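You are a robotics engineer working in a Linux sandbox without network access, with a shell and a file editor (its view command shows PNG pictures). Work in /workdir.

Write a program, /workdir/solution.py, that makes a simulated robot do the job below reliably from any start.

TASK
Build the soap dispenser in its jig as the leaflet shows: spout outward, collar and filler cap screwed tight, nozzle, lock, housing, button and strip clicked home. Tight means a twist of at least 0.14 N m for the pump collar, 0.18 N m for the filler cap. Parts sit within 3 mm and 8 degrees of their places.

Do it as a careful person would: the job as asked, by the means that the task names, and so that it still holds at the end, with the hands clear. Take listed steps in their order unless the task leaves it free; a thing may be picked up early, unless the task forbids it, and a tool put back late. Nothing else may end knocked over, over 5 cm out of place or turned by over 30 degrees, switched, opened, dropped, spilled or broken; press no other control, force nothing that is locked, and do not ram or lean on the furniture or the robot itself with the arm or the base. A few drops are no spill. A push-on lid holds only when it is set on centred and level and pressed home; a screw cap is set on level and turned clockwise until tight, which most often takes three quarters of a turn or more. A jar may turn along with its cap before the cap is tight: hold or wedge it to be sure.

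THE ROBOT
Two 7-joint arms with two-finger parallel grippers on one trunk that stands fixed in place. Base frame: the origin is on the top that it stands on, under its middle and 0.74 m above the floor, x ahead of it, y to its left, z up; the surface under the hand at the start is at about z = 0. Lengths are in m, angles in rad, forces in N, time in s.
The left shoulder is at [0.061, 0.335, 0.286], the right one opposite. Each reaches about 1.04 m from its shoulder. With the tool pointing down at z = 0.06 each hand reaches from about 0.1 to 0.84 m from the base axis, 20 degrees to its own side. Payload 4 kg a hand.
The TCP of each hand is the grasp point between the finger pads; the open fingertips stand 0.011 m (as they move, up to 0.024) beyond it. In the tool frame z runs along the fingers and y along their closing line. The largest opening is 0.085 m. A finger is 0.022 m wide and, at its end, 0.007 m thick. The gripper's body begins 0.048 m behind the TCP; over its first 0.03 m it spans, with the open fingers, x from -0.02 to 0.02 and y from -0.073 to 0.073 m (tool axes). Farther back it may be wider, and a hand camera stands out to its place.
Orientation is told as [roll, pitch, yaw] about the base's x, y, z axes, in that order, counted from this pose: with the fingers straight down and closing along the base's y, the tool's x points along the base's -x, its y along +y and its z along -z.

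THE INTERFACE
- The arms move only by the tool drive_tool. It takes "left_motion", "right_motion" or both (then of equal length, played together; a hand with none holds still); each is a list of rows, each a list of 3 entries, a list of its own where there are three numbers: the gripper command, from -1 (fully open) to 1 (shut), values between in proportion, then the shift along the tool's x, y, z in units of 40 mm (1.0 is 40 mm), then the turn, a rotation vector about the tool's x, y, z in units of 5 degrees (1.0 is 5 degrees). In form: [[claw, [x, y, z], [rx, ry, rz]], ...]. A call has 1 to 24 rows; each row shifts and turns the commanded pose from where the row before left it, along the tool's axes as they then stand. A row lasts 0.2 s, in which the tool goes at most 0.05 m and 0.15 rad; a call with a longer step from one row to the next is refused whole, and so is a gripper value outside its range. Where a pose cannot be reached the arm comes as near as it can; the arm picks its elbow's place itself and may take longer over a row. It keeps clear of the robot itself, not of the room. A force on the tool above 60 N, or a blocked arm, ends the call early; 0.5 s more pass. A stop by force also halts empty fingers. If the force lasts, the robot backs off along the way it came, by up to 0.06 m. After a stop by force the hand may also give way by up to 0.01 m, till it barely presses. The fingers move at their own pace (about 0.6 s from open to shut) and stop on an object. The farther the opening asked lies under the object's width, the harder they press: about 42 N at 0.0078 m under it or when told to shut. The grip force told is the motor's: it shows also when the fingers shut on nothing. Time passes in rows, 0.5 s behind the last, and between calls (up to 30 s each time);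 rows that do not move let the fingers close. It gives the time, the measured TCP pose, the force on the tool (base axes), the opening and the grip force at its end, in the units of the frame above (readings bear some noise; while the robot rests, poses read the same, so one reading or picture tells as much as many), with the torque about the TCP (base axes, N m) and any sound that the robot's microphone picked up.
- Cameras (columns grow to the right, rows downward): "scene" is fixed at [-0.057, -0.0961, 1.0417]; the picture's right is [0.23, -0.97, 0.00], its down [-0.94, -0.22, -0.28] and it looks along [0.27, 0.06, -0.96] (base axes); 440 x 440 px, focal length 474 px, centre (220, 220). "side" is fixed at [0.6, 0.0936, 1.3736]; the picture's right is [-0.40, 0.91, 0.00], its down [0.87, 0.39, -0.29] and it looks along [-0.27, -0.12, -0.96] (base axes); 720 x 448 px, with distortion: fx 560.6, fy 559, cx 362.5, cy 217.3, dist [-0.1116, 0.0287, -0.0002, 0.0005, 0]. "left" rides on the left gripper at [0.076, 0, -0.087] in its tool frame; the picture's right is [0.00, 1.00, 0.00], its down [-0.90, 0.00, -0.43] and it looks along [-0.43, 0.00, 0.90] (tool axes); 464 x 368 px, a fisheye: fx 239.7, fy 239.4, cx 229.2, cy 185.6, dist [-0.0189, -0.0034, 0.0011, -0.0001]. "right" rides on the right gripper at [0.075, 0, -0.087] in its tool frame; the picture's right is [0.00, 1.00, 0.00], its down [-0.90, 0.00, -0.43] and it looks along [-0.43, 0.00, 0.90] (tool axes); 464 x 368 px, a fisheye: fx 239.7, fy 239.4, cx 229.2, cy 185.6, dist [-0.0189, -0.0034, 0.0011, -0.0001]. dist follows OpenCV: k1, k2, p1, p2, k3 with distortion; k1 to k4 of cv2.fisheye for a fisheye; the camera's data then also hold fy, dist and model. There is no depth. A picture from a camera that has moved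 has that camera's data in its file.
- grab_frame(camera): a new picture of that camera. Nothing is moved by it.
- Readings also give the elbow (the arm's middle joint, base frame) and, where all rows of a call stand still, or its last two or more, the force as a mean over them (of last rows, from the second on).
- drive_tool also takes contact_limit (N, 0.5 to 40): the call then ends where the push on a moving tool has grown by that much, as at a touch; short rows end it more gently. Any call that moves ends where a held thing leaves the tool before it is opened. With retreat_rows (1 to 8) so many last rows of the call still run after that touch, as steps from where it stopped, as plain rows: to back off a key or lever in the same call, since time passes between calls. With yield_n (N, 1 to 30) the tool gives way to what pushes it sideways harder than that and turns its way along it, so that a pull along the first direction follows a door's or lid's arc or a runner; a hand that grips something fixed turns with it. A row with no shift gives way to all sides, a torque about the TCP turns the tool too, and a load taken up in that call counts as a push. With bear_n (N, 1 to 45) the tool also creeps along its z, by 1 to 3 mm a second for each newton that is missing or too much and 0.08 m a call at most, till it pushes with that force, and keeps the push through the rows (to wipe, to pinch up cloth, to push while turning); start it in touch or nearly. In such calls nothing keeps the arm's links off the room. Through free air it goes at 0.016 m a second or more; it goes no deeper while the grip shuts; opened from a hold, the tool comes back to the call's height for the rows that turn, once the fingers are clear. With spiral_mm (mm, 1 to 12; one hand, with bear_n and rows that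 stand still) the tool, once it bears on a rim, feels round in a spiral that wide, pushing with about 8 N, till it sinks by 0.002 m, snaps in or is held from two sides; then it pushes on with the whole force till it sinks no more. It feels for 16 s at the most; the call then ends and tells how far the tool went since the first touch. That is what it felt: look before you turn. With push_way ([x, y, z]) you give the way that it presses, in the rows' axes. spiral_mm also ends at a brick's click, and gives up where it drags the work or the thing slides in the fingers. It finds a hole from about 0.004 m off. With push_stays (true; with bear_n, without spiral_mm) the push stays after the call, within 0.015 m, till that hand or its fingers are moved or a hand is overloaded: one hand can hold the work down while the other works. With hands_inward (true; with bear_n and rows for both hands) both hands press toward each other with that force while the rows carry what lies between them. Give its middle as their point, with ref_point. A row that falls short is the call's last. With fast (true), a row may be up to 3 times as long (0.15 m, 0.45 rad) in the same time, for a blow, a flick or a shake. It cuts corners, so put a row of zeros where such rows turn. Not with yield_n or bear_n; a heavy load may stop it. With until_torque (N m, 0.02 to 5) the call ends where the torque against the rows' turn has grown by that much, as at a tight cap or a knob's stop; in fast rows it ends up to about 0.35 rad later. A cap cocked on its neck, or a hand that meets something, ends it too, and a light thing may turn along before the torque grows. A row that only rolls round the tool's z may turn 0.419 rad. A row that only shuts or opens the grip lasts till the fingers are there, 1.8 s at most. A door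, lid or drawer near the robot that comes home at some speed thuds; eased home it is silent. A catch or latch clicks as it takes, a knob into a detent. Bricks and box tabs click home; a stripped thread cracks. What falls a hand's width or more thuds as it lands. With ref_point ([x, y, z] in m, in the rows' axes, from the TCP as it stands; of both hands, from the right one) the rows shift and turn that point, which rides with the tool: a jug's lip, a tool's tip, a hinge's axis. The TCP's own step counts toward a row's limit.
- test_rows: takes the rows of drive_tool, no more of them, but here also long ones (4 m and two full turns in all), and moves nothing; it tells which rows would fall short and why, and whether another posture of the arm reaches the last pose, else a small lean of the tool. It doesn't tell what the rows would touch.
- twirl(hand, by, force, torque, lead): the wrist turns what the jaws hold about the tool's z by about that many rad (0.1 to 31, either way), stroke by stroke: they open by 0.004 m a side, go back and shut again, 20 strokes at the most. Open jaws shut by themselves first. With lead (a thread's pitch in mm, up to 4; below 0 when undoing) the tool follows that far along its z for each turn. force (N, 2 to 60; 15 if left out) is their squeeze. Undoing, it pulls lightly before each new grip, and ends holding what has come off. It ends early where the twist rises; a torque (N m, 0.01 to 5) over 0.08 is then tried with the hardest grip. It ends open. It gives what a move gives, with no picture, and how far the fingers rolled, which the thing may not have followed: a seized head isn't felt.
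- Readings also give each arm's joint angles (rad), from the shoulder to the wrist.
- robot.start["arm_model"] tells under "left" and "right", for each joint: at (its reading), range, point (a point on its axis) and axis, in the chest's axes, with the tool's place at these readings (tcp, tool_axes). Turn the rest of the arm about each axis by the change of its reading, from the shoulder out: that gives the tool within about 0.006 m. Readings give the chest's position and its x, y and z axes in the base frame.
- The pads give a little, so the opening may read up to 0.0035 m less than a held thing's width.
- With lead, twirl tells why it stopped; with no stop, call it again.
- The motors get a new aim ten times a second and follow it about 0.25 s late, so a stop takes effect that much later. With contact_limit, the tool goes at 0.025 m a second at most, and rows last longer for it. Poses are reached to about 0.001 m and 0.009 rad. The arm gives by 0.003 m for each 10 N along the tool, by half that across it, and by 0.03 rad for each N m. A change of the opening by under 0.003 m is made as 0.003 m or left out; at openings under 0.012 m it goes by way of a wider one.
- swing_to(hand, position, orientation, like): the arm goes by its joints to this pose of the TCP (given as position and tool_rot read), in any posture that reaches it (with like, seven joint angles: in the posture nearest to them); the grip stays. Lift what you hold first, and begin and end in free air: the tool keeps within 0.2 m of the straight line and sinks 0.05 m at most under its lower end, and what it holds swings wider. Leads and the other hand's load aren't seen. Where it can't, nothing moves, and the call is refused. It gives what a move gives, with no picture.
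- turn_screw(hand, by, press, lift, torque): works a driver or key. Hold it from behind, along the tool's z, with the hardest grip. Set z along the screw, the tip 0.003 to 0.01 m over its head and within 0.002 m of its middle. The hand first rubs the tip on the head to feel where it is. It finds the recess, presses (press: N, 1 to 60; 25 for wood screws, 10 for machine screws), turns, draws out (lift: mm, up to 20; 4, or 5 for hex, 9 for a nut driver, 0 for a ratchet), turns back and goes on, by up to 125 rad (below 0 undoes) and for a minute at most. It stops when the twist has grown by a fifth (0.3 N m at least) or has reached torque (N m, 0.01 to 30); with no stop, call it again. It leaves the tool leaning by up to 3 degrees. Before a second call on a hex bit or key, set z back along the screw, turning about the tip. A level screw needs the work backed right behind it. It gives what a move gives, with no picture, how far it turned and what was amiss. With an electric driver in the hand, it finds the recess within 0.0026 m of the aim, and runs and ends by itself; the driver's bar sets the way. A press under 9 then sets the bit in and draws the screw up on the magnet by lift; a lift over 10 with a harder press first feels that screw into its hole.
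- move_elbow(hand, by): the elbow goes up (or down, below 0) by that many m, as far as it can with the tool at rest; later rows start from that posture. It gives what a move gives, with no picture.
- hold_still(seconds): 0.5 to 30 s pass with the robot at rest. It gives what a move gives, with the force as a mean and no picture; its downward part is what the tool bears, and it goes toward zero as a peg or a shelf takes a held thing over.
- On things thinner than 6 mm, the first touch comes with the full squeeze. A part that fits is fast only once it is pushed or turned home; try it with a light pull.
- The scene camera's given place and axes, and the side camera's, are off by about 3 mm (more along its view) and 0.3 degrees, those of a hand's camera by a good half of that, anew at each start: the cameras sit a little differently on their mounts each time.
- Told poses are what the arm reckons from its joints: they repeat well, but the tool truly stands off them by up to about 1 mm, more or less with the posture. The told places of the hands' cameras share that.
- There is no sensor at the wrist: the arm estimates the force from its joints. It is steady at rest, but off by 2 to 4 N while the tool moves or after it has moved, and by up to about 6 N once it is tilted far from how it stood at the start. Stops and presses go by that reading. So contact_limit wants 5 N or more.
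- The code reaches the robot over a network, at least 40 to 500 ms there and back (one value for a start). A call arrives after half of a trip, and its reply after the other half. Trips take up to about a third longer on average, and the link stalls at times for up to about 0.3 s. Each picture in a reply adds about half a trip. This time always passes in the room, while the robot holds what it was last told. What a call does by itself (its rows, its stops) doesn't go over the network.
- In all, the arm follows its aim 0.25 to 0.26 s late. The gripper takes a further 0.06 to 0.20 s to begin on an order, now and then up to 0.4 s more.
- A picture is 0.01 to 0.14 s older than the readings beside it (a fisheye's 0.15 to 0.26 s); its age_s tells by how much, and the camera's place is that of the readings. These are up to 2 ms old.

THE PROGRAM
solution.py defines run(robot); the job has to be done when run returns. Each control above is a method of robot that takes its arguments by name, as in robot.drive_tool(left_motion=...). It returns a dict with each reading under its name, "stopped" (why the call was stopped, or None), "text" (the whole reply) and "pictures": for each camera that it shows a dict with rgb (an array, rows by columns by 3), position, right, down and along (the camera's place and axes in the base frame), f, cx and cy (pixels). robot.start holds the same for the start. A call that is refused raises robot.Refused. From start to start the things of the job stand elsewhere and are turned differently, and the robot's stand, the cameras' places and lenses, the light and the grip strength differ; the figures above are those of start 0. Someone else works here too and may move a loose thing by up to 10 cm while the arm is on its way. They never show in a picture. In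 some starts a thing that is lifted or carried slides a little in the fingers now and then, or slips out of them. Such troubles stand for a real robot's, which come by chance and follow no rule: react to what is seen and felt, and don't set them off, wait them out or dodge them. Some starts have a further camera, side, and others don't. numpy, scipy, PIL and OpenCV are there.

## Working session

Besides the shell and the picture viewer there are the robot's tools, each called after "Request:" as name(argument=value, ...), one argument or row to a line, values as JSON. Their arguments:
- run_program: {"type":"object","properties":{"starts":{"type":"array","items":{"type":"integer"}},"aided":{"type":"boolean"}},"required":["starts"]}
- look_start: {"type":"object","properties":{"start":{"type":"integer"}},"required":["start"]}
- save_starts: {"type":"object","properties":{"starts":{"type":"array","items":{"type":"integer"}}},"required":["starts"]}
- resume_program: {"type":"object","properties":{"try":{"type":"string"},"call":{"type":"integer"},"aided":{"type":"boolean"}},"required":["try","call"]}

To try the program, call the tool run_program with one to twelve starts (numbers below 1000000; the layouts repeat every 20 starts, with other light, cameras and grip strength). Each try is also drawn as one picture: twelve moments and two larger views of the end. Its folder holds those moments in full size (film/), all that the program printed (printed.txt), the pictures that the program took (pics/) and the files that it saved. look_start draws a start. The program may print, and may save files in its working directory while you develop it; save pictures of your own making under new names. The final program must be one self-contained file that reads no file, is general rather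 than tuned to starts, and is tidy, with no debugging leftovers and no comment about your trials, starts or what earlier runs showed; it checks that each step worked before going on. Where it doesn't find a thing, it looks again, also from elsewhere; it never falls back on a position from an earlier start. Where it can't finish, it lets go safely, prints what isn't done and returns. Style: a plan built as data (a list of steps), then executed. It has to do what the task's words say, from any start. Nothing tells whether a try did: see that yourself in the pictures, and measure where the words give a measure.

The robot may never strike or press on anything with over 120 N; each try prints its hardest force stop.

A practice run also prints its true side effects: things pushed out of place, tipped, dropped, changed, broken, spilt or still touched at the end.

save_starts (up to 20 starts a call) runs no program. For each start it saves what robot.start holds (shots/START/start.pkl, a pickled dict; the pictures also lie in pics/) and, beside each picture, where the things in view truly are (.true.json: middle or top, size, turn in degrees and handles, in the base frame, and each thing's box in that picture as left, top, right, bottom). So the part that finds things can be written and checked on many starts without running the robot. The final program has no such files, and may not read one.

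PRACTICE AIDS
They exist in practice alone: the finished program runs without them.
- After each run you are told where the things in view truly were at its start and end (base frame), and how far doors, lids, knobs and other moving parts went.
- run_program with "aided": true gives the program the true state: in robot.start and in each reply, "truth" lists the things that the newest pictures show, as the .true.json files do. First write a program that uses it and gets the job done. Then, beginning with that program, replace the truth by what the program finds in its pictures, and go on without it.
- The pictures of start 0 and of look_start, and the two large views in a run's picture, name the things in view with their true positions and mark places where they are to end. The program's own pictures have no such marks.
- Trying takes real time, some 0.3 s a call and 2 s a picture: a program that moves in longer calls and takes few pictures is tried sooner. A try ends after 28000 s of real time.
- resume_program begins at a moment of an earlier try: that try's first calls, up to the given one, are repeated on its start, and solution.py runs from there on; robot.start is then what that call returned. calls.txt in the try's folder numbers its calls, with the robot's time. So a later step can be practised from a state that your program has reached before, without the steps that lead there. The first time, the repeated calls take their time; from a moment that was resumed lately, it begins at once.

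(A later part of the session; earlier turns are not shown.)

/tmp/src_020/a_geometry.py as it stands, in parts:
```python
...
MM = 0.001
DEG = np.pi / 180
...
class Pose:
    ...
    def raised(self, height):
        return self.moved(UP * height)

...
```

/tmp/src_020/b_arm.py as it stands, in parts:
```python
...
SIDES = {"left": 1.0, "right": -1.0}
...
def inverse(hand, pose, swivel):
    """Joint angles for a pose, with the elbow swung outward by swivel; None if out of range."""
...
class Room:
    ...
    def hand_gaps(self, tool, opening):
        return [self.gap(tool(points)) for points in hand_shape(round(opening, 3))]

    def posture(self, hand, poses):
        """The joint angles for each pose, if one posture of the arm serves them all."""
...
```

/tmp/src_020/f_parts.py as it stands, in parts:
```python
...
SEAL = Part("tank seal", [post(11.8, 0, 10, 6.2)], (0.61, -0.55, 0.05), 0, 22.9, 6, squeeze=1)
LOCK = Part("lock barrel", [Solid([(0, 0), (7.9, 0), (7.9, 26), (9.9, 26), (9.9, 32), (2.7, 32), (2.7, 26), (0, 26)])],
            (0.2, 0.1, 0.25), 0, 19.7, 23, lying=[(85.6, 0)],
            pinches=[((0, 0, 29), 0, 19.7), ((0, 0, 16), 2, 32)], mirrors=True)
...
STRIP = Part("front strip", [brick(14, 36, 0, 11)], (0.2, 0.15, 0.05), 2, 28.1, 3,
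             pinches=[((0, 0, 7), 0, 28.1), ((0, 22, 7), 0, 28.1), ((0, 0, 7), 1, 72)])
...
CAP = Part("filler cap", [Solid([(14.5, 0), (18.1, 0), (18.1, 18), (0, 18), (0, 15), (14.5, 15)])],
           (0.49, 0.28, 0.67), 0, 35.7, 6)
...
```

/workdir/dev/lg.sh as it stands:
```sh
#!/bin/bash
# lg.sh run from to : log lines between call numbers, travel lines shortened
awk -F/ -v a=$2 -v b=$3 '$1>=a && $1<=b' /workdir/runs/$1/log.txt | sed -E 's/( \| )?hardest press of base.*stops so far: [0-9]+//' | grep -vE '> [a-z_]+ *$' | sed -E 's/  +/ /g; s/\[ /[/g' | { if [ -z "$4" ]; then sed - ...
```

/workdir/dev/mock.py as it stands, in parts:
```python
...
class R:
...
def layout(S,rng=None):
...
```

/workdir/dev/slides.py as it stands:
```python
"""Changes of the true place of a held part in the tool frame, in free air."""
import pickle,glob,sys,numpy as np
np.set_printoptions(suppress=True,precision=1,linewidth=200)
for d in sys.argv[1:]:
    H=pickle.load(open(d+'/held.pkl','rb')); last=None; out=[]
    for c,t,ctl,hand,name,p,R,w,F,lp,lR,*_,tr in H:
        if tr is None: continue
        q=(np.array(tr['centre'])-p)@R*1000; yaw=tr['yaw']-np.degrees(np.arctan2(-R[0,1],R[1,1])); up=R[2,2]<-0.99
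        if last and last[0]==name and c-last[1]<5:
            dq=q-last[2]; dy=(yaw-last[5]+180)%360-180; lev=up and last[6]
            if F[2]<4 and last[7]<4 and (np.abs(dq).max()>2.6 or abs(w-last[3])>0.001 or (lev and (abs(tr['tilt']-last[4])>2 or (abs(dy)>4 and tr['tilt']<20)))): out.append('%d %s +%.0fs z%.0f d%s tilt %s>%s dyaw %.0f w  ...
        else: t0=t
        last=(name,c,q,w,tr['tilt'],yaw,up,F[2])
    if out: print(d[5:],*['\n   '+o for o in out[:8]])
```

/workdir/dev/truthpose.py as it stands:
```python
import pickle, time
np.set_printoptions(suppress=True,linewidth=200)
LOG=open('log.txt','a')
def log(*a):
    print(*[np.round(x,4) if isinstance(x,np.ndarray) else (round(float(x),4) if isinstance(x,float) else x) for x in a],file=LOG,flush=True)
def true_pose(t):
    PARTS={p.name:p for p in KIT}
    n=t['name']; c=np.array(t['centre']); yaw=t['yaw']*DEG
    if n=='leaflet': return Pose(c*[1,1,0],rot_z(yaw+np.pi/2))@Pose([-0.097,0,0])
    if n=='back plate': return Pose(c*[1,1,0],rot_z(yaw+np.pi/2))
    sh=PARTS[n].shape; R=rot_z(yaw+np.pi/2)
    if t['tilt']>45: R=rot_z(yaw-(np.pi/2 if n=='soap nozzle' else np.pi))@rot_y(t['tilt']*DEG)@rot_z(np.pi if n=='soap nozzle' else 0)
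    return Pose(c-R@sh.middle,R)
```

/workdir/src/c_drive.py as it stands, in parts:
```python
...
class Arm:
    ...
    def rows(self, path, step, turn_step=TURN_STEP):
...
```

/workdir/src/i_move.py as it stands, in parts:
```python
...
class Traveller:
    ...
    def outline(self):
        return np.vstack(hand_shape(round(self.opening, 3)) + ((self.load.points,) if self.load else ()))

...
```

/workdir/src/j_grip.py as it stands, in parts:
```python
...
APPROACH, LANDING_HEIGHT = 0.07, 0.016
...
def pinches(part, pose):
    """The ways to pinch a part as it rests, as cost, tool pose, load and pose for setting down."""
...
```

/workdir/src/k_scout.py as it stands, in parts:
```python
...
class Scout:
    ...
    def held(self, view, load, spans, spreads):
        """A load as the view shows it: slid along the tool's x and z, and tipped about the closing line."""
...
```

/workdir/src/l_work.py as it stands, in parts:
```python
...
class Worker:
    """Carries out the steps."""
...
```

View /workdir/pics/t.png

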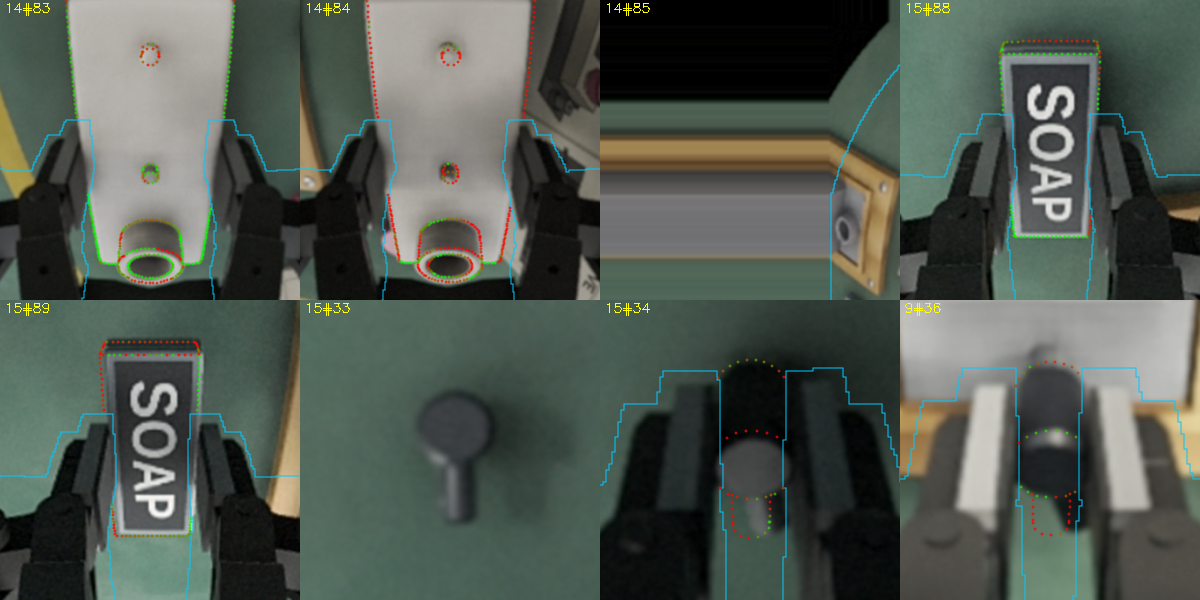

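```bash
cd /workdir
cat > /tmp/t5.py <<'E'
import sys; sys.argv=['x']; __name__='m'
exec(open('/workdir/dev/mock.py').read())
S=5; r=R(S); w=Worker(r); b=w.bench; b.board,b.leaflet,b.loose=layout(S); b.plate=b.board
del b.loose[SEAL],b.loose[CAP],b.loose[STRIP]
P=true_pose({'name':'lock barrel','centre':[0.064,-0.04,0.009],'yaw':50,'tilt':85.6}); b.loose[LOCK]=P
for hand in SIDES:
    room=w.mover.room(hand,LOCK)
    for cost,tool,load,hold in pinches(LOCK,P):
        g=room.hand_gaps(tool,load.width+0.008)
        if g[0]>0 and g[1]>-0.002 and hold: print(hand,'%.1f w%.0f yaw %.0f lean %.0f'%(cost,load.width/MM,tool.yaw/DEG,np.arccos(-tool.R[2,2])/DEG),np.round(np.array(g)/MM),np.round(np.array(room.hand_gaps(tool.raised(APPROACH),load.width))/MM),(q:=inverse(hand,tool,0)) is not None and np.round(q,2),bool(room.posture(hand,[tool.raised(APPROACH),tool])))
E
python3 /tmp/t5.py | head -30
```

```text
left 8.6 w32 yaw 140 lean 20 [ 5. -2.] [-10.  -5.] [ 1.38  0.76  0.    1.86 -0.3   0.82 -0.44] True
left 8.9 w32 yaw 140 lean 35 [6. 7.] [-11.   4.] [ 1.28  0.91  0.    1.64 -0.36  1.14 -0.35] True
left 9.1 w32 yaw 140 lean 45 [ 8. 24.] [-10.  11.] [ 1.24  1.03 -0.    1.48 -0.38  1.35 -0.31] True
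left 8.9 w32 yaw -40 lean 35 [ 6. 10.] [-11.   4.] [ 1.28  0.91 -0.    1.64 -0.36  1.14  2.8 ] True
left 9.1 w32 yaw -40 lean 45 [ 8. 21.] [-10.  11.] [ 1.24  1.03 -0.    1.48 -0.38  1.35  2.83] True
left 9.2 w32 yaw -40 lean 55 [10. 25.] [-8. 18.] [ 1.2   1.16  0.    1.32 -0.41  1.55  2.84] True
left 8.6 w32 yaw 140 lean 20 [ 5. -2.] [-10.  -5.] [ 1.38  0.76  0.    1.86 -0.3   0.82 -0.44] True
left 8.9 w32 yaw 140 lean 35 [6. 7.] [-11.   4.] [ 1.28  0.91  0.    1.64 -0.36  1.14 -0.35] True
left 9.1 w32 yaw 140 lean 45 [ 8. 24.] [-10.  11.] [ 1.24  1.03 -0.    1.48 -0.38  1.35 -0.31] True
left 8.9 w32 yaw -40 lean 35 [ 6. 10.] [-11.   4.] [ 1.28  0.91 -0.    1.64 -0.36  1.14  2.8 ] True
left 9.1 w32 yaw -40 lean 45 [ 8. 21.] [-10.  11.] [ 1.24  1.03 -0.    1.48 -0.38  1.35  2.83] True
left 9.2 w32 yaw -40 lean 55 [10. 25.] [-8. 18.] [ 1.2   1.16  0.    1.32 -0.41  1.55  2.84] True
left 8.6 w32 yaw 140 lean 20 [ 5. -2.] [-10.  -5.] [ 1.38  0.76  0.    1.86 -0.3   0.82 -0.44] True
left 8.9 w32 yaw 140 lean 35 [6. 7.] [-11.   4.] [ 1.28  0.91  0.    1.64 -0.36  1.14 -0.35] True
left 9.1 w32 yaw 140 lean 45 [ 8. 24.] [-10.  11.] [ 1.24  1.03 -0.    1.48 -0.38  1.35 -0.31] True
left 8.9 w32 yaw -40 lean 35 [ 6. 10.] [-11.   4.] [ 1.28  0.91 -0.    1.64 -0.36  1.14  2.8 ] True
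left 9.1 w32 yaw -40 lean 45 [ 8. 21.] [-10.  11.] [ 1.24  1.03 -0.    1.48 -0.38  1.35  2.83] True
left 9.2 w32 yaw -40 lean 55 [10. 25.] [-8. 18.] [ 1.2   1.16  0.    1.32 -0.41  1.55  2.84] True
left 8.6 w32 yaw 140 lean 20 [ 5. -2.] [-10.  -5.] [ 1.38  0.76  0.    1.86 -0.3   0.82 -0.44] True
left 8.9 w32 yaw 140 lean 35 [6. 7.] [-11.   4.] [ 1.28  0.91  0.    1.64 -0.36  1.14 -0.35] True
left 9.1 w32 yaw 140 lean 45 [ 8. 24.] [-10.  11.] [ 1.24  1.03 -0.    1.48 -0.38  1.35 -0.31] True
left 8.9 w32 yaw -40 lean 35 [ 6. 10.] [-11.   4.] [ 1.28  0.91 -0.    1.64 -0.36  1.14  2.8 ] True
left 9.1 w32 yaw -40 lean 45 [ 8. 21.] [-10.  11.] [ 1.24  1.03 -0.    1.48 -0.38  1.35  2.83] True
left 9.2 w32 yaw -40 lean 55 [10. 25.] [-8. 18.] [ 1.2   1.16  0.    1.32 -0.41  1.55  2.84] True
left 8.6 w32 yaw 140 lean 20 [ 5. -2.] [-10.  -5.] [ 1.38  0.76  0.    1.86 -0.3   0.82 -0.44] True
left 8.9 w32 yaw 140 lean 35 [6. 7.] [-11.   4.] [ 1.28  0.91  0.    1.64 -0.36  1.14 -0.35] True
left 9.1 w32 yaw 140 lean 45 [ 8. 24.] [-10.  11.] [ 1.24  1.03 -0.    1.48 -0.38  1.35 -0.31] True
left 8.9 w32 yaw -40 lean 35 [ 6. 10.] [-11.   4.] [ 1.28  0.91 -0.    1.64 -0.36  1.14  2.8 ] True
left 9.1 w32 yaw -40 lean 45 [ 8. 21.] [-10.  11.] [ 1.24  1.03 -0.    1.48 -0.38  1.35  2.83] True
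left 9.2 w32 yaw -40 lean 55 [10. 25.] [-8. 18.] [ 1.2   1.16  0.    1.32 -0.41  1.55  2.84] TrueTraceback (most recent call last):
  File "/tmp/t5.py", line 10, in <module>
    if g[0]>0 and g[1]>-0.002 and hold: print(hand,'%.1f w%.0f yaw %.0f lean %.0f'%(cost,load.width/MM,tool.yaw/DEG,np.arccos(-tool.R[2,2])/DEG),np.round(np.array(g)/MM),np.round(np.array(room.hand_gaps(tool.raised(APPROACH),load.width))/MM),(q:=inverse(hand,tool,0)) is not None and np.round(q,2),bool(room.posture(hand,[tool.raised(APPROACH),tool])))
                                        ~~~~~^^^^^^^^^^^^^^^^^^^^^^^^^^^^^^^^^^^^^^^^^^^^^^^^^^^^^^^^^^^^^^^^^^^^^^^^^^^^^^^^^^^^^^^^^^^^^^^^^^^^^^^^^^^^^^^^^^^^^^^^^^^^^^^^^^^^^^^^^^^^^^^^^^^^^^^^^^^^^^^^^^^^^^^^^^^^^^^^^^^^^^^^^^^^^^^^^^^^^^^^^^^^^^^^^^^^^^^^^^^^^^^^^^^^^^^^^^^^^^^^^^^^^^^^^^^^^^^^^^^^^^^^^^^^^^^^^^^^^^^^^^^^^^^^^^^^^^^^^^^^^^^^^^^
BrokenPipeError: [Errno 32] Broken pipe
```

View /workdir/runs/023_start5/film.png

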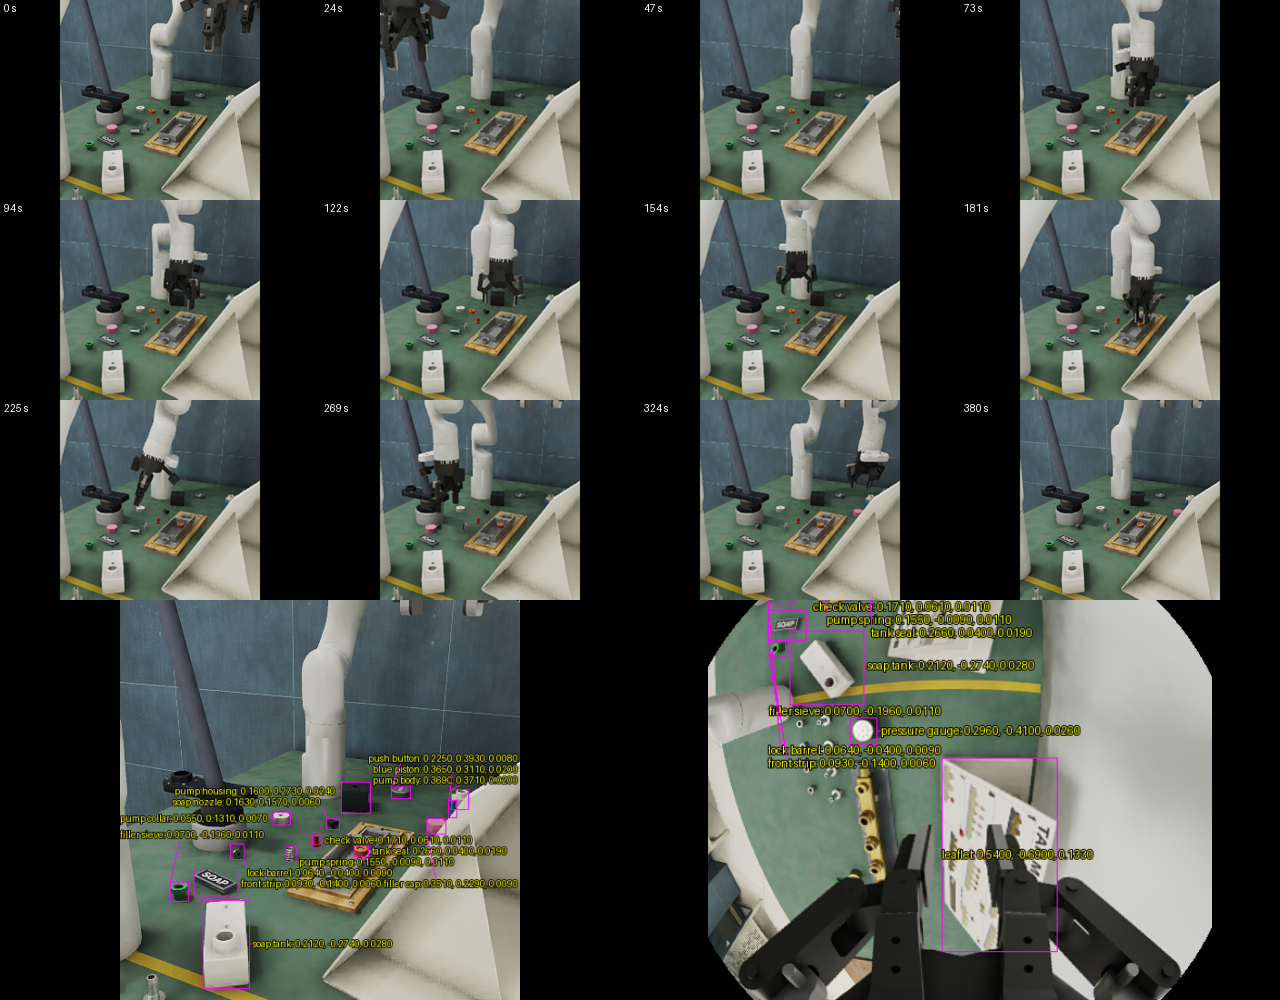

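```bash
cd /workdir; cat build.sh; wc -l src/*; ls dev runs | head -80
```

```text
#!/bin/bash
# dev build: with logs;  "final": without
cd /workdir
if [ "$1" = final ]; then cat src/*.py | grep -vE "^\s*(log\(|trace = \[\]|trace\.append)" > solution.py
else cat src/*.py dev/hooks.py $@ > solution.py; fi
python3 -m py_compile solution.py && wc -l solution.py
  100 src/a_geometry.py
  153 src/b_arm.py
  122 src/c_drive.py
  128 src/d_shapes.py
  199 src/e_camera.py
   74 src/f_parts.py
   38 src/g_bench.py
  261 src/h_find.py
  140 src/i_move.py
  156 src/j_grip.py
  167 src/k_scout.py
  217 src/l_work.py
   31 src/m_plan.py
 1786 total
dev:
aid.py
avg.py
base.py
cam.py
data.py
e1.py
e2.py
e3.py
e4.py
e5.py
e6.py
e7.py
e8.py
e9.py
fitdev.py
fitjig.py
fitjig2.py
hooks.py
jigs.txt
kin.py
lg.sh
lib6.py
m18.pkl
merits.py
mock.py
mover.py
moves.py
refine.py
sheet.py
shots.py
slides.py
solids.py
stats.py
t18.py
testfind.py
truth.py
truthpose.py
vis.py

runs:
002_start0
003_start0
004_start0
005_start1
006_start18
007_start18
008_start18
009_start18
010_start18
011_start18
012_start18
013_start18
014_start18
015_start18
016_start18
017_start18
018_start102
018_start105
018_start110
018_start113
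019_start1
019_start17
019_start18
019_start7
020_start1
020_start10
020_start11
020_start12
020_start13
020_start2
020_start3
020_start4
020_start5
020_start6
020_start8
020_start9
021_start20
021_start25
021_start26
```

```bash
cd /workdir; cat src/a_geometry.py src/b_arm.py src/c_drive.py src/d_shapes.py
```

```text
"""Builds the soap dispenser in its jig, in the order of the leaflet."""
from dataclasses import dataclass, field
from functools import cached_property, lru_cache
from itertools import product

import cv2
import numpy as np
from scipy.optimize import linear_sum_assignment
from scipy.spatial.transform import Rotation

MM = 0.001
DEG = np.pi / 180
UP = np.array([0.0, 0.0, 1.0])
DOWN_FRAME = np.diag([-1.0, 1.0, -1.0])


class Trouble(Exception):
    """A step did not work out."""


def first(option):
    return option[0]


# ---------------------------------------------------------------- geometry

def rot_x(a):
    c, s = np.cos(a), np.sin(a)
    return np.array([[1.0, 0, 0], [0, c, -s], [0, s, c]])


def rot_y(a):
    c, s = np.cos(a), np.sin(a)
    return np.array([[c, 0, s], [0, 1.0, 0], [-s, 0, c]])


def rot_z(a):
    c, s = np.cos(a), np.sin(a)
    return np.array([[c, -s, 0], [s, c, 0], [0, 0, 1.0]])


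def rot_about(vector):
    return cv2.Rodrigues(np.asarray(vector, float))[0]


def turn_vector(matrix):
    return Rotation.from_matrix(matrix).as_rotvec()


def wrap(angle, period=2 * np.pi):
    return (angle + period / 2) % period - period / 2


def length(v):
    return np.linalg.norm(v, axis=-1)


def unit(v):
    return v / (length(v)[..., None] + 1e-12)


class Pose:
    """A rigid frame; poses compose with @, and calling one maps points out of it."""

    def __init__(self, p=(0, 0, 0), R=None):
        self.p = np.array(p, float)
        self.R = np.eye(3) if R is None else np.array(R, float)

    def __matmul__(self, other):
        return Pose(self(other.p), self.R @ other.R)

    def __call__(self, points):
        return np.asarray(points, float) @ self.R.T + self.p

    def inv(self):
        return Pose(-self.p @ self.R, self.R.T)

    def moved(self, shift):
        return Pose(self.p + shift, self.R)

    def raised(self, height):
        return self.moved(UP * height)

    def at_least(self, height):
        return self.raised(max(0.0, height - self.p[2]))

    def towards(self, other, share):
        turn = rot_about(turn_vector(self.R.T @ other.R) * share)
        return Pose(self.p + (other.p - self.p) * share, self.R @ turn)

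    @property
    def yaw(self):
        return np.arctan2(-self.R[0, 1], self.R[1, 1])


def pointing_down(yaw, lean=0.0):
    """Tool axes for fingers that point down, leant about their closing line."""
    return rot_z(yaw) @ rot_y(lean) @ DOWN_FRAME


# ---------------------------------------------------------------- the arms and the room

SIDES = {"left": 1.0, "right": -1.0}
SHOULDER = np.array([0.06, 0.33, 0.2857])
UPPER_ARM, FOREARM, HAND = 0.4209, 0.3145, 0.3095
JOINT_LOW = np.array([-3.05, -2.19, -3.05, 0.25, -3.05, -2.04, -3.05])
JOINT_HIGH = np.array([3.05, 2.19, 3.05, 2.53, 3.05, 2.04, 3.05])
JOINT_MARGIN = np.array([0.2, 0.2, 0.2, 0.04, 0.2, 0.1, 0.2])
FULL_OPENING = 0.085
TURN_STEP = 0.14


def other_hand(hand):
    return "left" if hand == "right" else "right"


def forward(hand, q):
    """The tool's pose and the places of shoulder, elbow and wrist. The arms are mirror images."""
    mirror = np.diag([1, SIDES[hand], 1])
    upper = rot_z(-q[0]) @ rot_y(q[1])
    fore = upper @ rot_z(q[2]) @ rot_y(q[3])
    elbow = SHOULDER + upper[:, 2] * UPPER_ARM
    wrist = elbow + fore[:, 2] * FOREARM
    tool = fore @ rot_z(q[4]) @ rot_y(q[5]) @ rot_z(q[6] + np.pi)
    return (Pose(mirror @ (wrist + tool[:, 2] * HAND), mirror @ tool @ mirror),
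            np.array([SHOULDER, elbow, wrist]) @ mirror)


def inverse(hand, pose, swivel):
    """Joint angles for a pose, with the elbow swung outward by swivel; None if out of range."""
    mirror = np.diag([1, SIDES[hand], 1])
    tool = mirror @ pose.R @ mirror
    reach = mirror @ pose.p - tool[:, 2] * HAND - SHOULDER
    span = length(reach)
    bend = (span ** 2 - UPPER_ARM ** 2 - FOREARM ** 2) / (2 * UPPER_ARM * FOREARM)
    if abs(bend) > 1:
        return None
    way = reach / span
    out = unit(np.array([-way[1], way[0], 0]))
    over = unit(UP - way * way[2])
    along = (UPPER_ARM ** 2 - FOREARM ** 2 + span ** 2) / (2 * span)
    elbow = way * along + np.sqrt(UPPER_ARM ** 2 - along ** 2) * (over * np.cos(swivel) + out * np.sin(swivel))
    sign = 1.0 if elbow[:2] @ way[:2] >= 0 else -1.0
    q1, q2 = -np.arctan2(sign * elbow[1], sign * elbow[0]), sign * np.arccos(elbow[2] / UPPER_ARM)
    upper = rot_z(-q1) @ rot_y(q2)
    fore = upper.T @ (reach - elbow)
    q3, q4 = np.arctan2(fore[1], fore[0]), np.arccos(bend)
    wrist = (upper @ rot_z(q3) @ rot_y(q4)).T @ tool
    sign = 1.0 if wrist[0, 2] > -abs(wrist[1, 2]) else -1.0
    q5, q6 = np.arctan2(sign * wrist[1, 2], sign * wrist[0, 2]), sign * np.arccos(np.clip(wrist[2, 2], -1, 1))
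    roll = (rot_z(q5) @ rot_y(q6)).T @ wrist
    q = np.array([q1, q2, q3, q4, q5, q6, wrap(np.arctan2(roll[1, 0], roll[0, 0]) - np.pi)])
    return q if np.all((q > JOINT_LOW + JOINT_MARGIN) & (q < JOINT_HIGH - JOINT_MARGIN)) else None


def tip_depth(opening):
    """How far the fingertips stand beyond the TCP."""
    return 0.011 + 0.05715 * (np.sqrt(1 - (opening / 0.1143 - 0.103) ** 2) - 0.767)


def lattice(x, y, z, gap):
    axes = [np.linspace(a, b, max(2, int(np.ceil((b - a) / gap)) + 1)) for a, b in (x, y, z)]
    return np.stack(np.meshgrid(*axes), -1).reshape(-1, 3)


@lru_cache(maxsize=64)
def hand_shape(opening):
    """Points on the fingers, and on the rest of the hand, in the tool frame."""
    y, tip = opening / 2, tip_depth(opening)
    finger = np.vstack([lattice((-0.011, 0.011), (y, y + 0.007), (tip - 0.038, tip), 0.0056),
                        lattice((-0.007, 0.007), (y + 0.012, y + 0.013), (tip - 0.038, tip - 0.007), 0.008)])
    link = np.vstack([lattice((-0.018, 0.018), (y, y + 0.031), (tip - 0.056, tip - 0.044), 0.016),
                      lattice((-0.02, 0.02), (0.0, 0.072), (-0.095, -0.062), 0.02)])
    body = np.vstack([link, link * [1, -1, 1],
                      lattice((-0.056, 0.04), (-0.036, 0.036), (-0.16, -0.085), 0.026),
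                      lattice((0.06, 0.09), (-0.02, 0.02), (-0.115, -0.086), 0.02),
                      lattice((0.09, 0.1), (-0.02, 0.02), (-0.115, -0.1), 0.02),
                      lattice((0.04, 0.088), (-0.046, 0.046), (-0.2, -0.157), 0.031),
                      lattice((-0.04, 0.04), (-0.04, 0.04), (-0.34, -0.19), 0.04)])
    return np.vstack([finger, finger * [1, -1, 1]]), body


def limb_points(joints):
    shares = np.linspace(0, 1, 7)[:, None]
    return np.vstack([joints[0] + shares[3:] * (joints[1] - joints[0]),
                      joints[1] + shares * (joints[2] - joints[1])])


@dataclass
class Block:
    """An obstacle: a box whose upright edges may be rounded."""
    pose: Pose
    half: tuple
    radius: float = 0.0


def upright_block(x, y, z, radius=0.0):
    low, high = np.array([x, y, z], float).T
    return Block(Pose((low + high) / 2), (high - low) / 2, radius)


def arm_blocks(hand, q):
    tool, joints = forward(hand, q)
    blocks = [Block(tool @ Pose((0.02, 0, -0.16)), (0.082, 0.075, 0.185))]
    for a, b in zip(joints, joints[1:]):
        z = unit(b - a)
        x = unit(np.cross(z, [0.1, 1, 0]))
        blocks.append(Block(Pose((a + b) / 2, np.stack([x, np.cross(z, x), z], 1)),
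                            (0.06, 0.06, length(b - a) / 2 + 0.05), 0.06))
    return blocks


class Room:
    """Distances to a set of blocks."""

    def __init__(self, blocks):
        self.centres = np.array([b.pose.p for b in blocks])
        self.axes = np.array([b.pose.R for b in blocks])
        self.radii = np.array([b.radius for b in blocks])
        self.cores = np.array([b.half for b in blocks]) - self.radii[:, None] * [1, 1, 0]

    def gap(self, points):
        q = np.abs((points[None] - self.centres[:, None]) @ self.axes) - self.cores[:, None]
        side = (np.hypot(np.maximum(q[..., 0], 0), np.maximum(q[..., 1], 0))
                + np.minimum(np.maximum(q[..., 0], q[..., 1]), 0) - self.radii[:, None])
        return (np.hypot(np.maximum(side, 0), np.maximum(q[..., 2], 0))
                + np.minimum(np.maximum(side, q[..., 2]), 0)).min()

    def hand_gaps(self, tool, opening):
        return [self.gap(tool(points)) for points in hand_shape(round(opening, 3))]

    def posture(self, hand, poses):
        """The joint angles for each pose, if one posture of the arm serves them all."""
        for swivel in (0.0, 0.35, -0.35, 0.7, -0.7):
            qs = [inverse(hand, pose, swivel) for pose in poses]
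            if any(q is None for q in qs) or np.ptp(qs, axis=0).max() > 1.2:
                continue
            if all(self.gap(limb_points(forward(hand, q)[1])) > 0.075 for q in qs):
                return qs
        return None


def joint_path(hand, start, goal, q_start, q_goal, step):
    """Poses from start to goal as an even turn of all joints gives them, but at an even climb."""
    def pose_at(share):
        tool = forward(hand, q_start + share * (q_goal - q_start))[0]
        tool.p[2] = start.p[2] + share * (goal.p[2] - start.p[2])
        return tool

    poses = [pose_at(share) for share in np.linspace(0, 1, 9)]
    pace = max(max(length(b.p - a.p) / step, length(turn_vector(a.R.T @ b.R)) / TURN_STEP)
               for a, b in zip(poses, poses[1:]))
    return [pose_at(share) for share in np.linspace(0, 1, int(8.4 * pace) + 2)[1:-1]] + [goal]


# ---------------------------------------------------------------- driving

STILL = [0.0, 0.0, 0.0]


class Slipped(Trouble):
    """The part has left the fingers."""


class OutOfReach(Trouble):
    """The arm could not follow its rows, or found no way for a swing."""


class Arm:
    """One arm: keeps its commanded pose and turns poses into rows."""

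    def __init__(self, rig, hand):
        self.rig, self.hand = rig, hand
        self.claw = -1.0
        self.aim = self.pose
        self.mount = Pose()
        self.load = None
        self.clicked = False

    def reading(self, name):
        return self.rig.readings[f"{self.hand}_{name}"]

    @property
    def pose(self):
        turn = Rotation.from_euler("xyz", self.reading("tool_rot")).as_matrix()
        return Pose(self.reading("position"), turn @ DOWN_FRAME)

    @property
    def joints(self):
        return np.array(self.reading("joint angles"))

    @property
    def width(self):
        return self.reading("width")

    @property
    def force(self):
        return np.array(self.reading("wrist_force"))

    def grips(self, width):
        """Whether the fingers press on something of about this width."""
        return self.reading("gripper_force") > 0.5 and abs(self.width - width) < 0.0028

    def rows(self, path, step, turn_step=TURN_STEP):
        rows = []
        for start, goal in zip([self.aim] + path, path):
            turn = turn_vector(start.R.T @ goal.R)
            n = max(1, int(np.ceil(max(length(goal.p - start.p) / step, length(turn) / turn_step))))
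            shift = (goal.p - start.p) / n
            rows += [[self.claw, ((start.R @ rot_about(turn * i / n)).T @ shift / 0.04).tolist(),
                      (turn / n / (5 * DEG)).tolist()] for i in range(n)]
        return rows

    def drive(self, rows, goal, **options):
        for done in range(0, len(rows), 24):
            reply = self.rig.call("drive_tool", **{f"{self.hand}_motion": rows[done:done + 24]}, **options)
            self.clicked |= "snap" in reply["text"]
            self.check(reply)
            if "out of reach" in reply["text"]:
                self.aim = self.pose
                raise OutOfReach(f"the {self.hand} arm fell short")
        self.aim = goal

    def check(self, reply):
        if reply["stopped"]:
            self.aim = self.pose
            if "left the tool" in reply["stopped"]:
                raise Slipped("it slipped in the fingers")
            raise Trouble(f"the {self.hand} arm was stopped: {reply['stopped']}")

    def go(self, *path, step=0.04, **options):
        """Goes straight from pose to pose, by so much a row."""
        goal = path[-1]
        if len(path) > 1 or not (np.allclose(goal.p, self.aim.p) and np.allclose(goal.R, self.aim.R)):
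            self.drive(self.rows(list(path), step, 1.06 * TURN_STEP), goal, **options)

    def in_reach(self, path):
        waypoints = path[::-1 - len(path) // 20][::-1]
        reply = self.rig.call("test_rows", **{f"{self.hand}_motion": self.rows(waypoints, 9.0, 9.0)})
        return "every row is in reach" in reply["text"]

    def swing(self, goal, joints):
        angles = Rotation.from_matrix(goal.R @ DOWN_FRAME).as_euler("xyz")
        self.check(self.rig.call("swing_to", hand=self.hand, position=goal.p.tolist(),
                                 orientation=angles.tolist(), like=joints.tolist()))
        self.aim = goal

    def jaws(self, opening):
        self.claw = float(np.clip(1 - 2 * opening / FULL_OPENING, -1, 1))
        self.drive([[self.claw, STILL, STILL]], self.aim)

    def rest(self):
        self.rig.call("hold_still", seconds=0.5)

    def look(self):
        self.rest()
        picture = self.rig.call("grab_frame", camera=self.hand)["pictures"][self.hand]
        return View(picture, self.pose, self.width, self.mount)


class Rig:
    """The robot with its newest readings."""

    def __init__(self, robot):
        self.robot = robot
        self.readings = dict(robot.start)
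        self.arms = {hand: Arm(self, hand) for hand in SIDES}

    def call(self, control, **arguments):
        try:
            reply = getattr(self.robot, control)(**arguments)
        except self.robot.Refused as refusal:
            raise OutOfReach(f"{control} was refused: {refusal}") from None
        self.readings.update(reply)
        return reply


# ---------------------------------------------------------------- shapes

CORNERS = np.array([(1, 1), (-1, 1), (-1, -1), (1, -1)])


class Solid:
    """A section of (radius, height) corners, in mm, swept round an axis or round a rectangle."""
    GRAIN = 0.1 * MM

    def __init__(self, section, at=(0, 0, 0), box=None, turn=None):
        self.section = np.array(section, float) * MM
        self.pose = Pose(np.array(at, float) * MM, turn)
        self.box = None if box is None else np.array(box, float) * MM
        half = self.section[:, 0].max() + (np.zeros(2) if box is None else self.box)
        self.low = np.r_[-half, self.section[:, 1].min()]
        self.high = np.r_[half, self.section[:, 1].max()]

    @cached_property
    def filled(self):
        """The section as a raster, drawn in a little so that the solid does not hide its own surface."""
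        cells = np.round((self.section - [0, self.low[2]]) / self.GRAIN).astype(np.int32) + [0, 4]
        cells[cells[:, 0] == 0, 0] = -9
        filled = np.zeros(cells.max(0)[::-1] + 4, np.uint8)
        cv2.fillPoly(filled, [cells], 1)
        return cv2.erode(filled, np.ones((5, 5), np.uint8)) > 0

    def contains(self, points):
        x, y, z = np.moveaxis(points, -1, 0)
        radius = np.hypot(x, y) if self.box is None else np.maximum(abs(x) - self.box[0], abs(y) - self.box[1])
        rows, columns = self.filled.shape
        return self.filled[np.clip((z - self.low[2]) / self.GRAIN + 4.5, 0, rows - 1).astype(int),
                           np.clip(radius / self.GRAIN + 0.5, 0, columns - 1).astype(int)]

    def hides(self, points, eye):
        way = eye - points + 1e-9
        a, b = (self.low - points) / way, (self.high - points) / way
        enter, leave = np.minimum(a, b).max(1).clip(0, 1), np.maximum(a, b).min(1).clip(0, 1)
        hit = enter < leave
        shares = enter[hit, None] + (leave - enter)[hit, None] * np.linspace(0, 1, 40) ** 1.5
        hit[hit] = self.contains(points[hit, None] + shares[..., None] * way[hit, None]).any(1)
        return hit

    def ring(self, radius, height, count=20):
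        if self.box is not None:
            return np.c_[CORNERS * (self.box + radius), np.full(4, height)]
        angles = np.arange(count) * 2 * np.pi / count
        return np.stack([radius * np.cos(angles), radius * np.sin(angles), np.full(count, height)], 1)

    def bands(self):
        """The lower and upper ring of each stretch of the outer wall."""
        return [self.pose([self.ring(*a), self.ring(*b)])
                for a, b in zip(self.section, self.section[1:]) if b[1] > a[1]]

    def edges(self, eye, gap):
        """Points on the creases, and on the outline as seen from eye, with their directions."""
        found = []

        def line(a, b):
            count = int(length(b - a) / gap + 0.3)
            shares = (np.arange(count)[:, None] + 0.5) / max(count, 1)
            found.append((a + shares * (b - a), np.tile(unit(b - a), (count, 1))))

        for (r, z), (r2, z2) in zip(self.section, np.roll(self.section, -1, 0)):
            if r == 0:
                continue
            if self.box is not None:
                here, there = self.ring(r, z), self.ring(r2, z2)
                for k in range(4):
                    line(here[k], here[k - 1])
                    if z != z2:
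                        line(here[k], there[k])
                continue
            points = self.ring(r, z, max(10, int(2 * np.pi * r / gap)))
            found.append((points, unit(np.cross(UP, points))))
            cosine = (r + (eye[2] - z) * (r2 - r) / (z2 - z)) / length(eye[:2]) if z2 > z else 1.0
            for side in (-1, 1) if abs(cosine) < 1 else ():
                out = rot_z(np.arctan2(eye[1], eye[0]) + side * np.arccos(cosine))[:, 0]
                line(out * r + UP * z, out * r2 + UP * z2)
        return np.vstack([f[0] for f in found]), np.vstack([f[1] for f in found])


def post(radius, low, high, bore=0.0, **where):
    return Solid([(bore, low), (radius, low), (radius, high), (bore, high)], **where)


def brick(half_x, half_y, low, high, at=(0, 0, 0), turn=None):
    least = min(half_x, half_y)
    return post(least, low, high, at=at, box=(half_x - least, half_y - least), turn=turn)


class Shape:
    """Solids that move together."""

    def __init__(self, *solids):
        self.solids = solids
        self.bands = [band for solid in solids for band in solid.bands()]
        self.points = np.vstack([band.reshape(-1, 3) for band in self.bands])
        self.breaks = np.cumsum([band.size // 3 for band in self.bands])[:-1]
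        self.low, self.high = self.points.min(0), self.points.max(0)
        self.middle = (self.low + self.high) / 2

    @cached_property
    def faces(self):
        """Polygons that enclose the shape, with points along their sides, as a fisheye bends them."""
        faces = []
        for band in self.bands:
            low, high = band[:, ::1 + band.shape[1] // 20]
            faces += [low, high] + [np.array([low[k - 1], low[k], high[k], high[k - 1]]) for k in range(len(low))]
        return [np.linspace(face, np.roll(face, -1, 0), 8, False, axis=1).reshape(-1, 3) for face in faces]

    def hides(self, points, eye):
        frames = [solid.pose.inv() for solid in self.solids]
        return np.any([solid.hides(frame(points), frame(eye)) for solid, frame in zip(self.solids, frames)], 0)

    def edges(self, eye, gap):
        found = [(solid.pose, *solid.edges(solid.pose.inv()(eye), gap)) for solid in self.solids]
        return np.vstack([pose(p) for pose, p, _ in found]), np.vstack([t @ pose.R.T for pose, _, t in found])


def finger_shape(opening):
    """What the hand's own camera sees of the hand, in the tool frame."""
    y, tip = opening / 2 / MM, tip_depth(opening) / MM
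    pieces = [(11, 3.6, tip - 38, tip, y + 3.6), (7.5, 3.5, tip - 38, tip - 6, y + 10.2),
              (14, 12, tip - 62, tip - 37, y + 11), (19, 40, tip - 75, tip - 48, y + 37)]
    return Shape(brick(38, 45, -100, -72),
                 *[brick(dx, dy, low, high, (0, side * at, 0)) for dx, dy, low, high, at in pieces for side in (-1, 1)])
```

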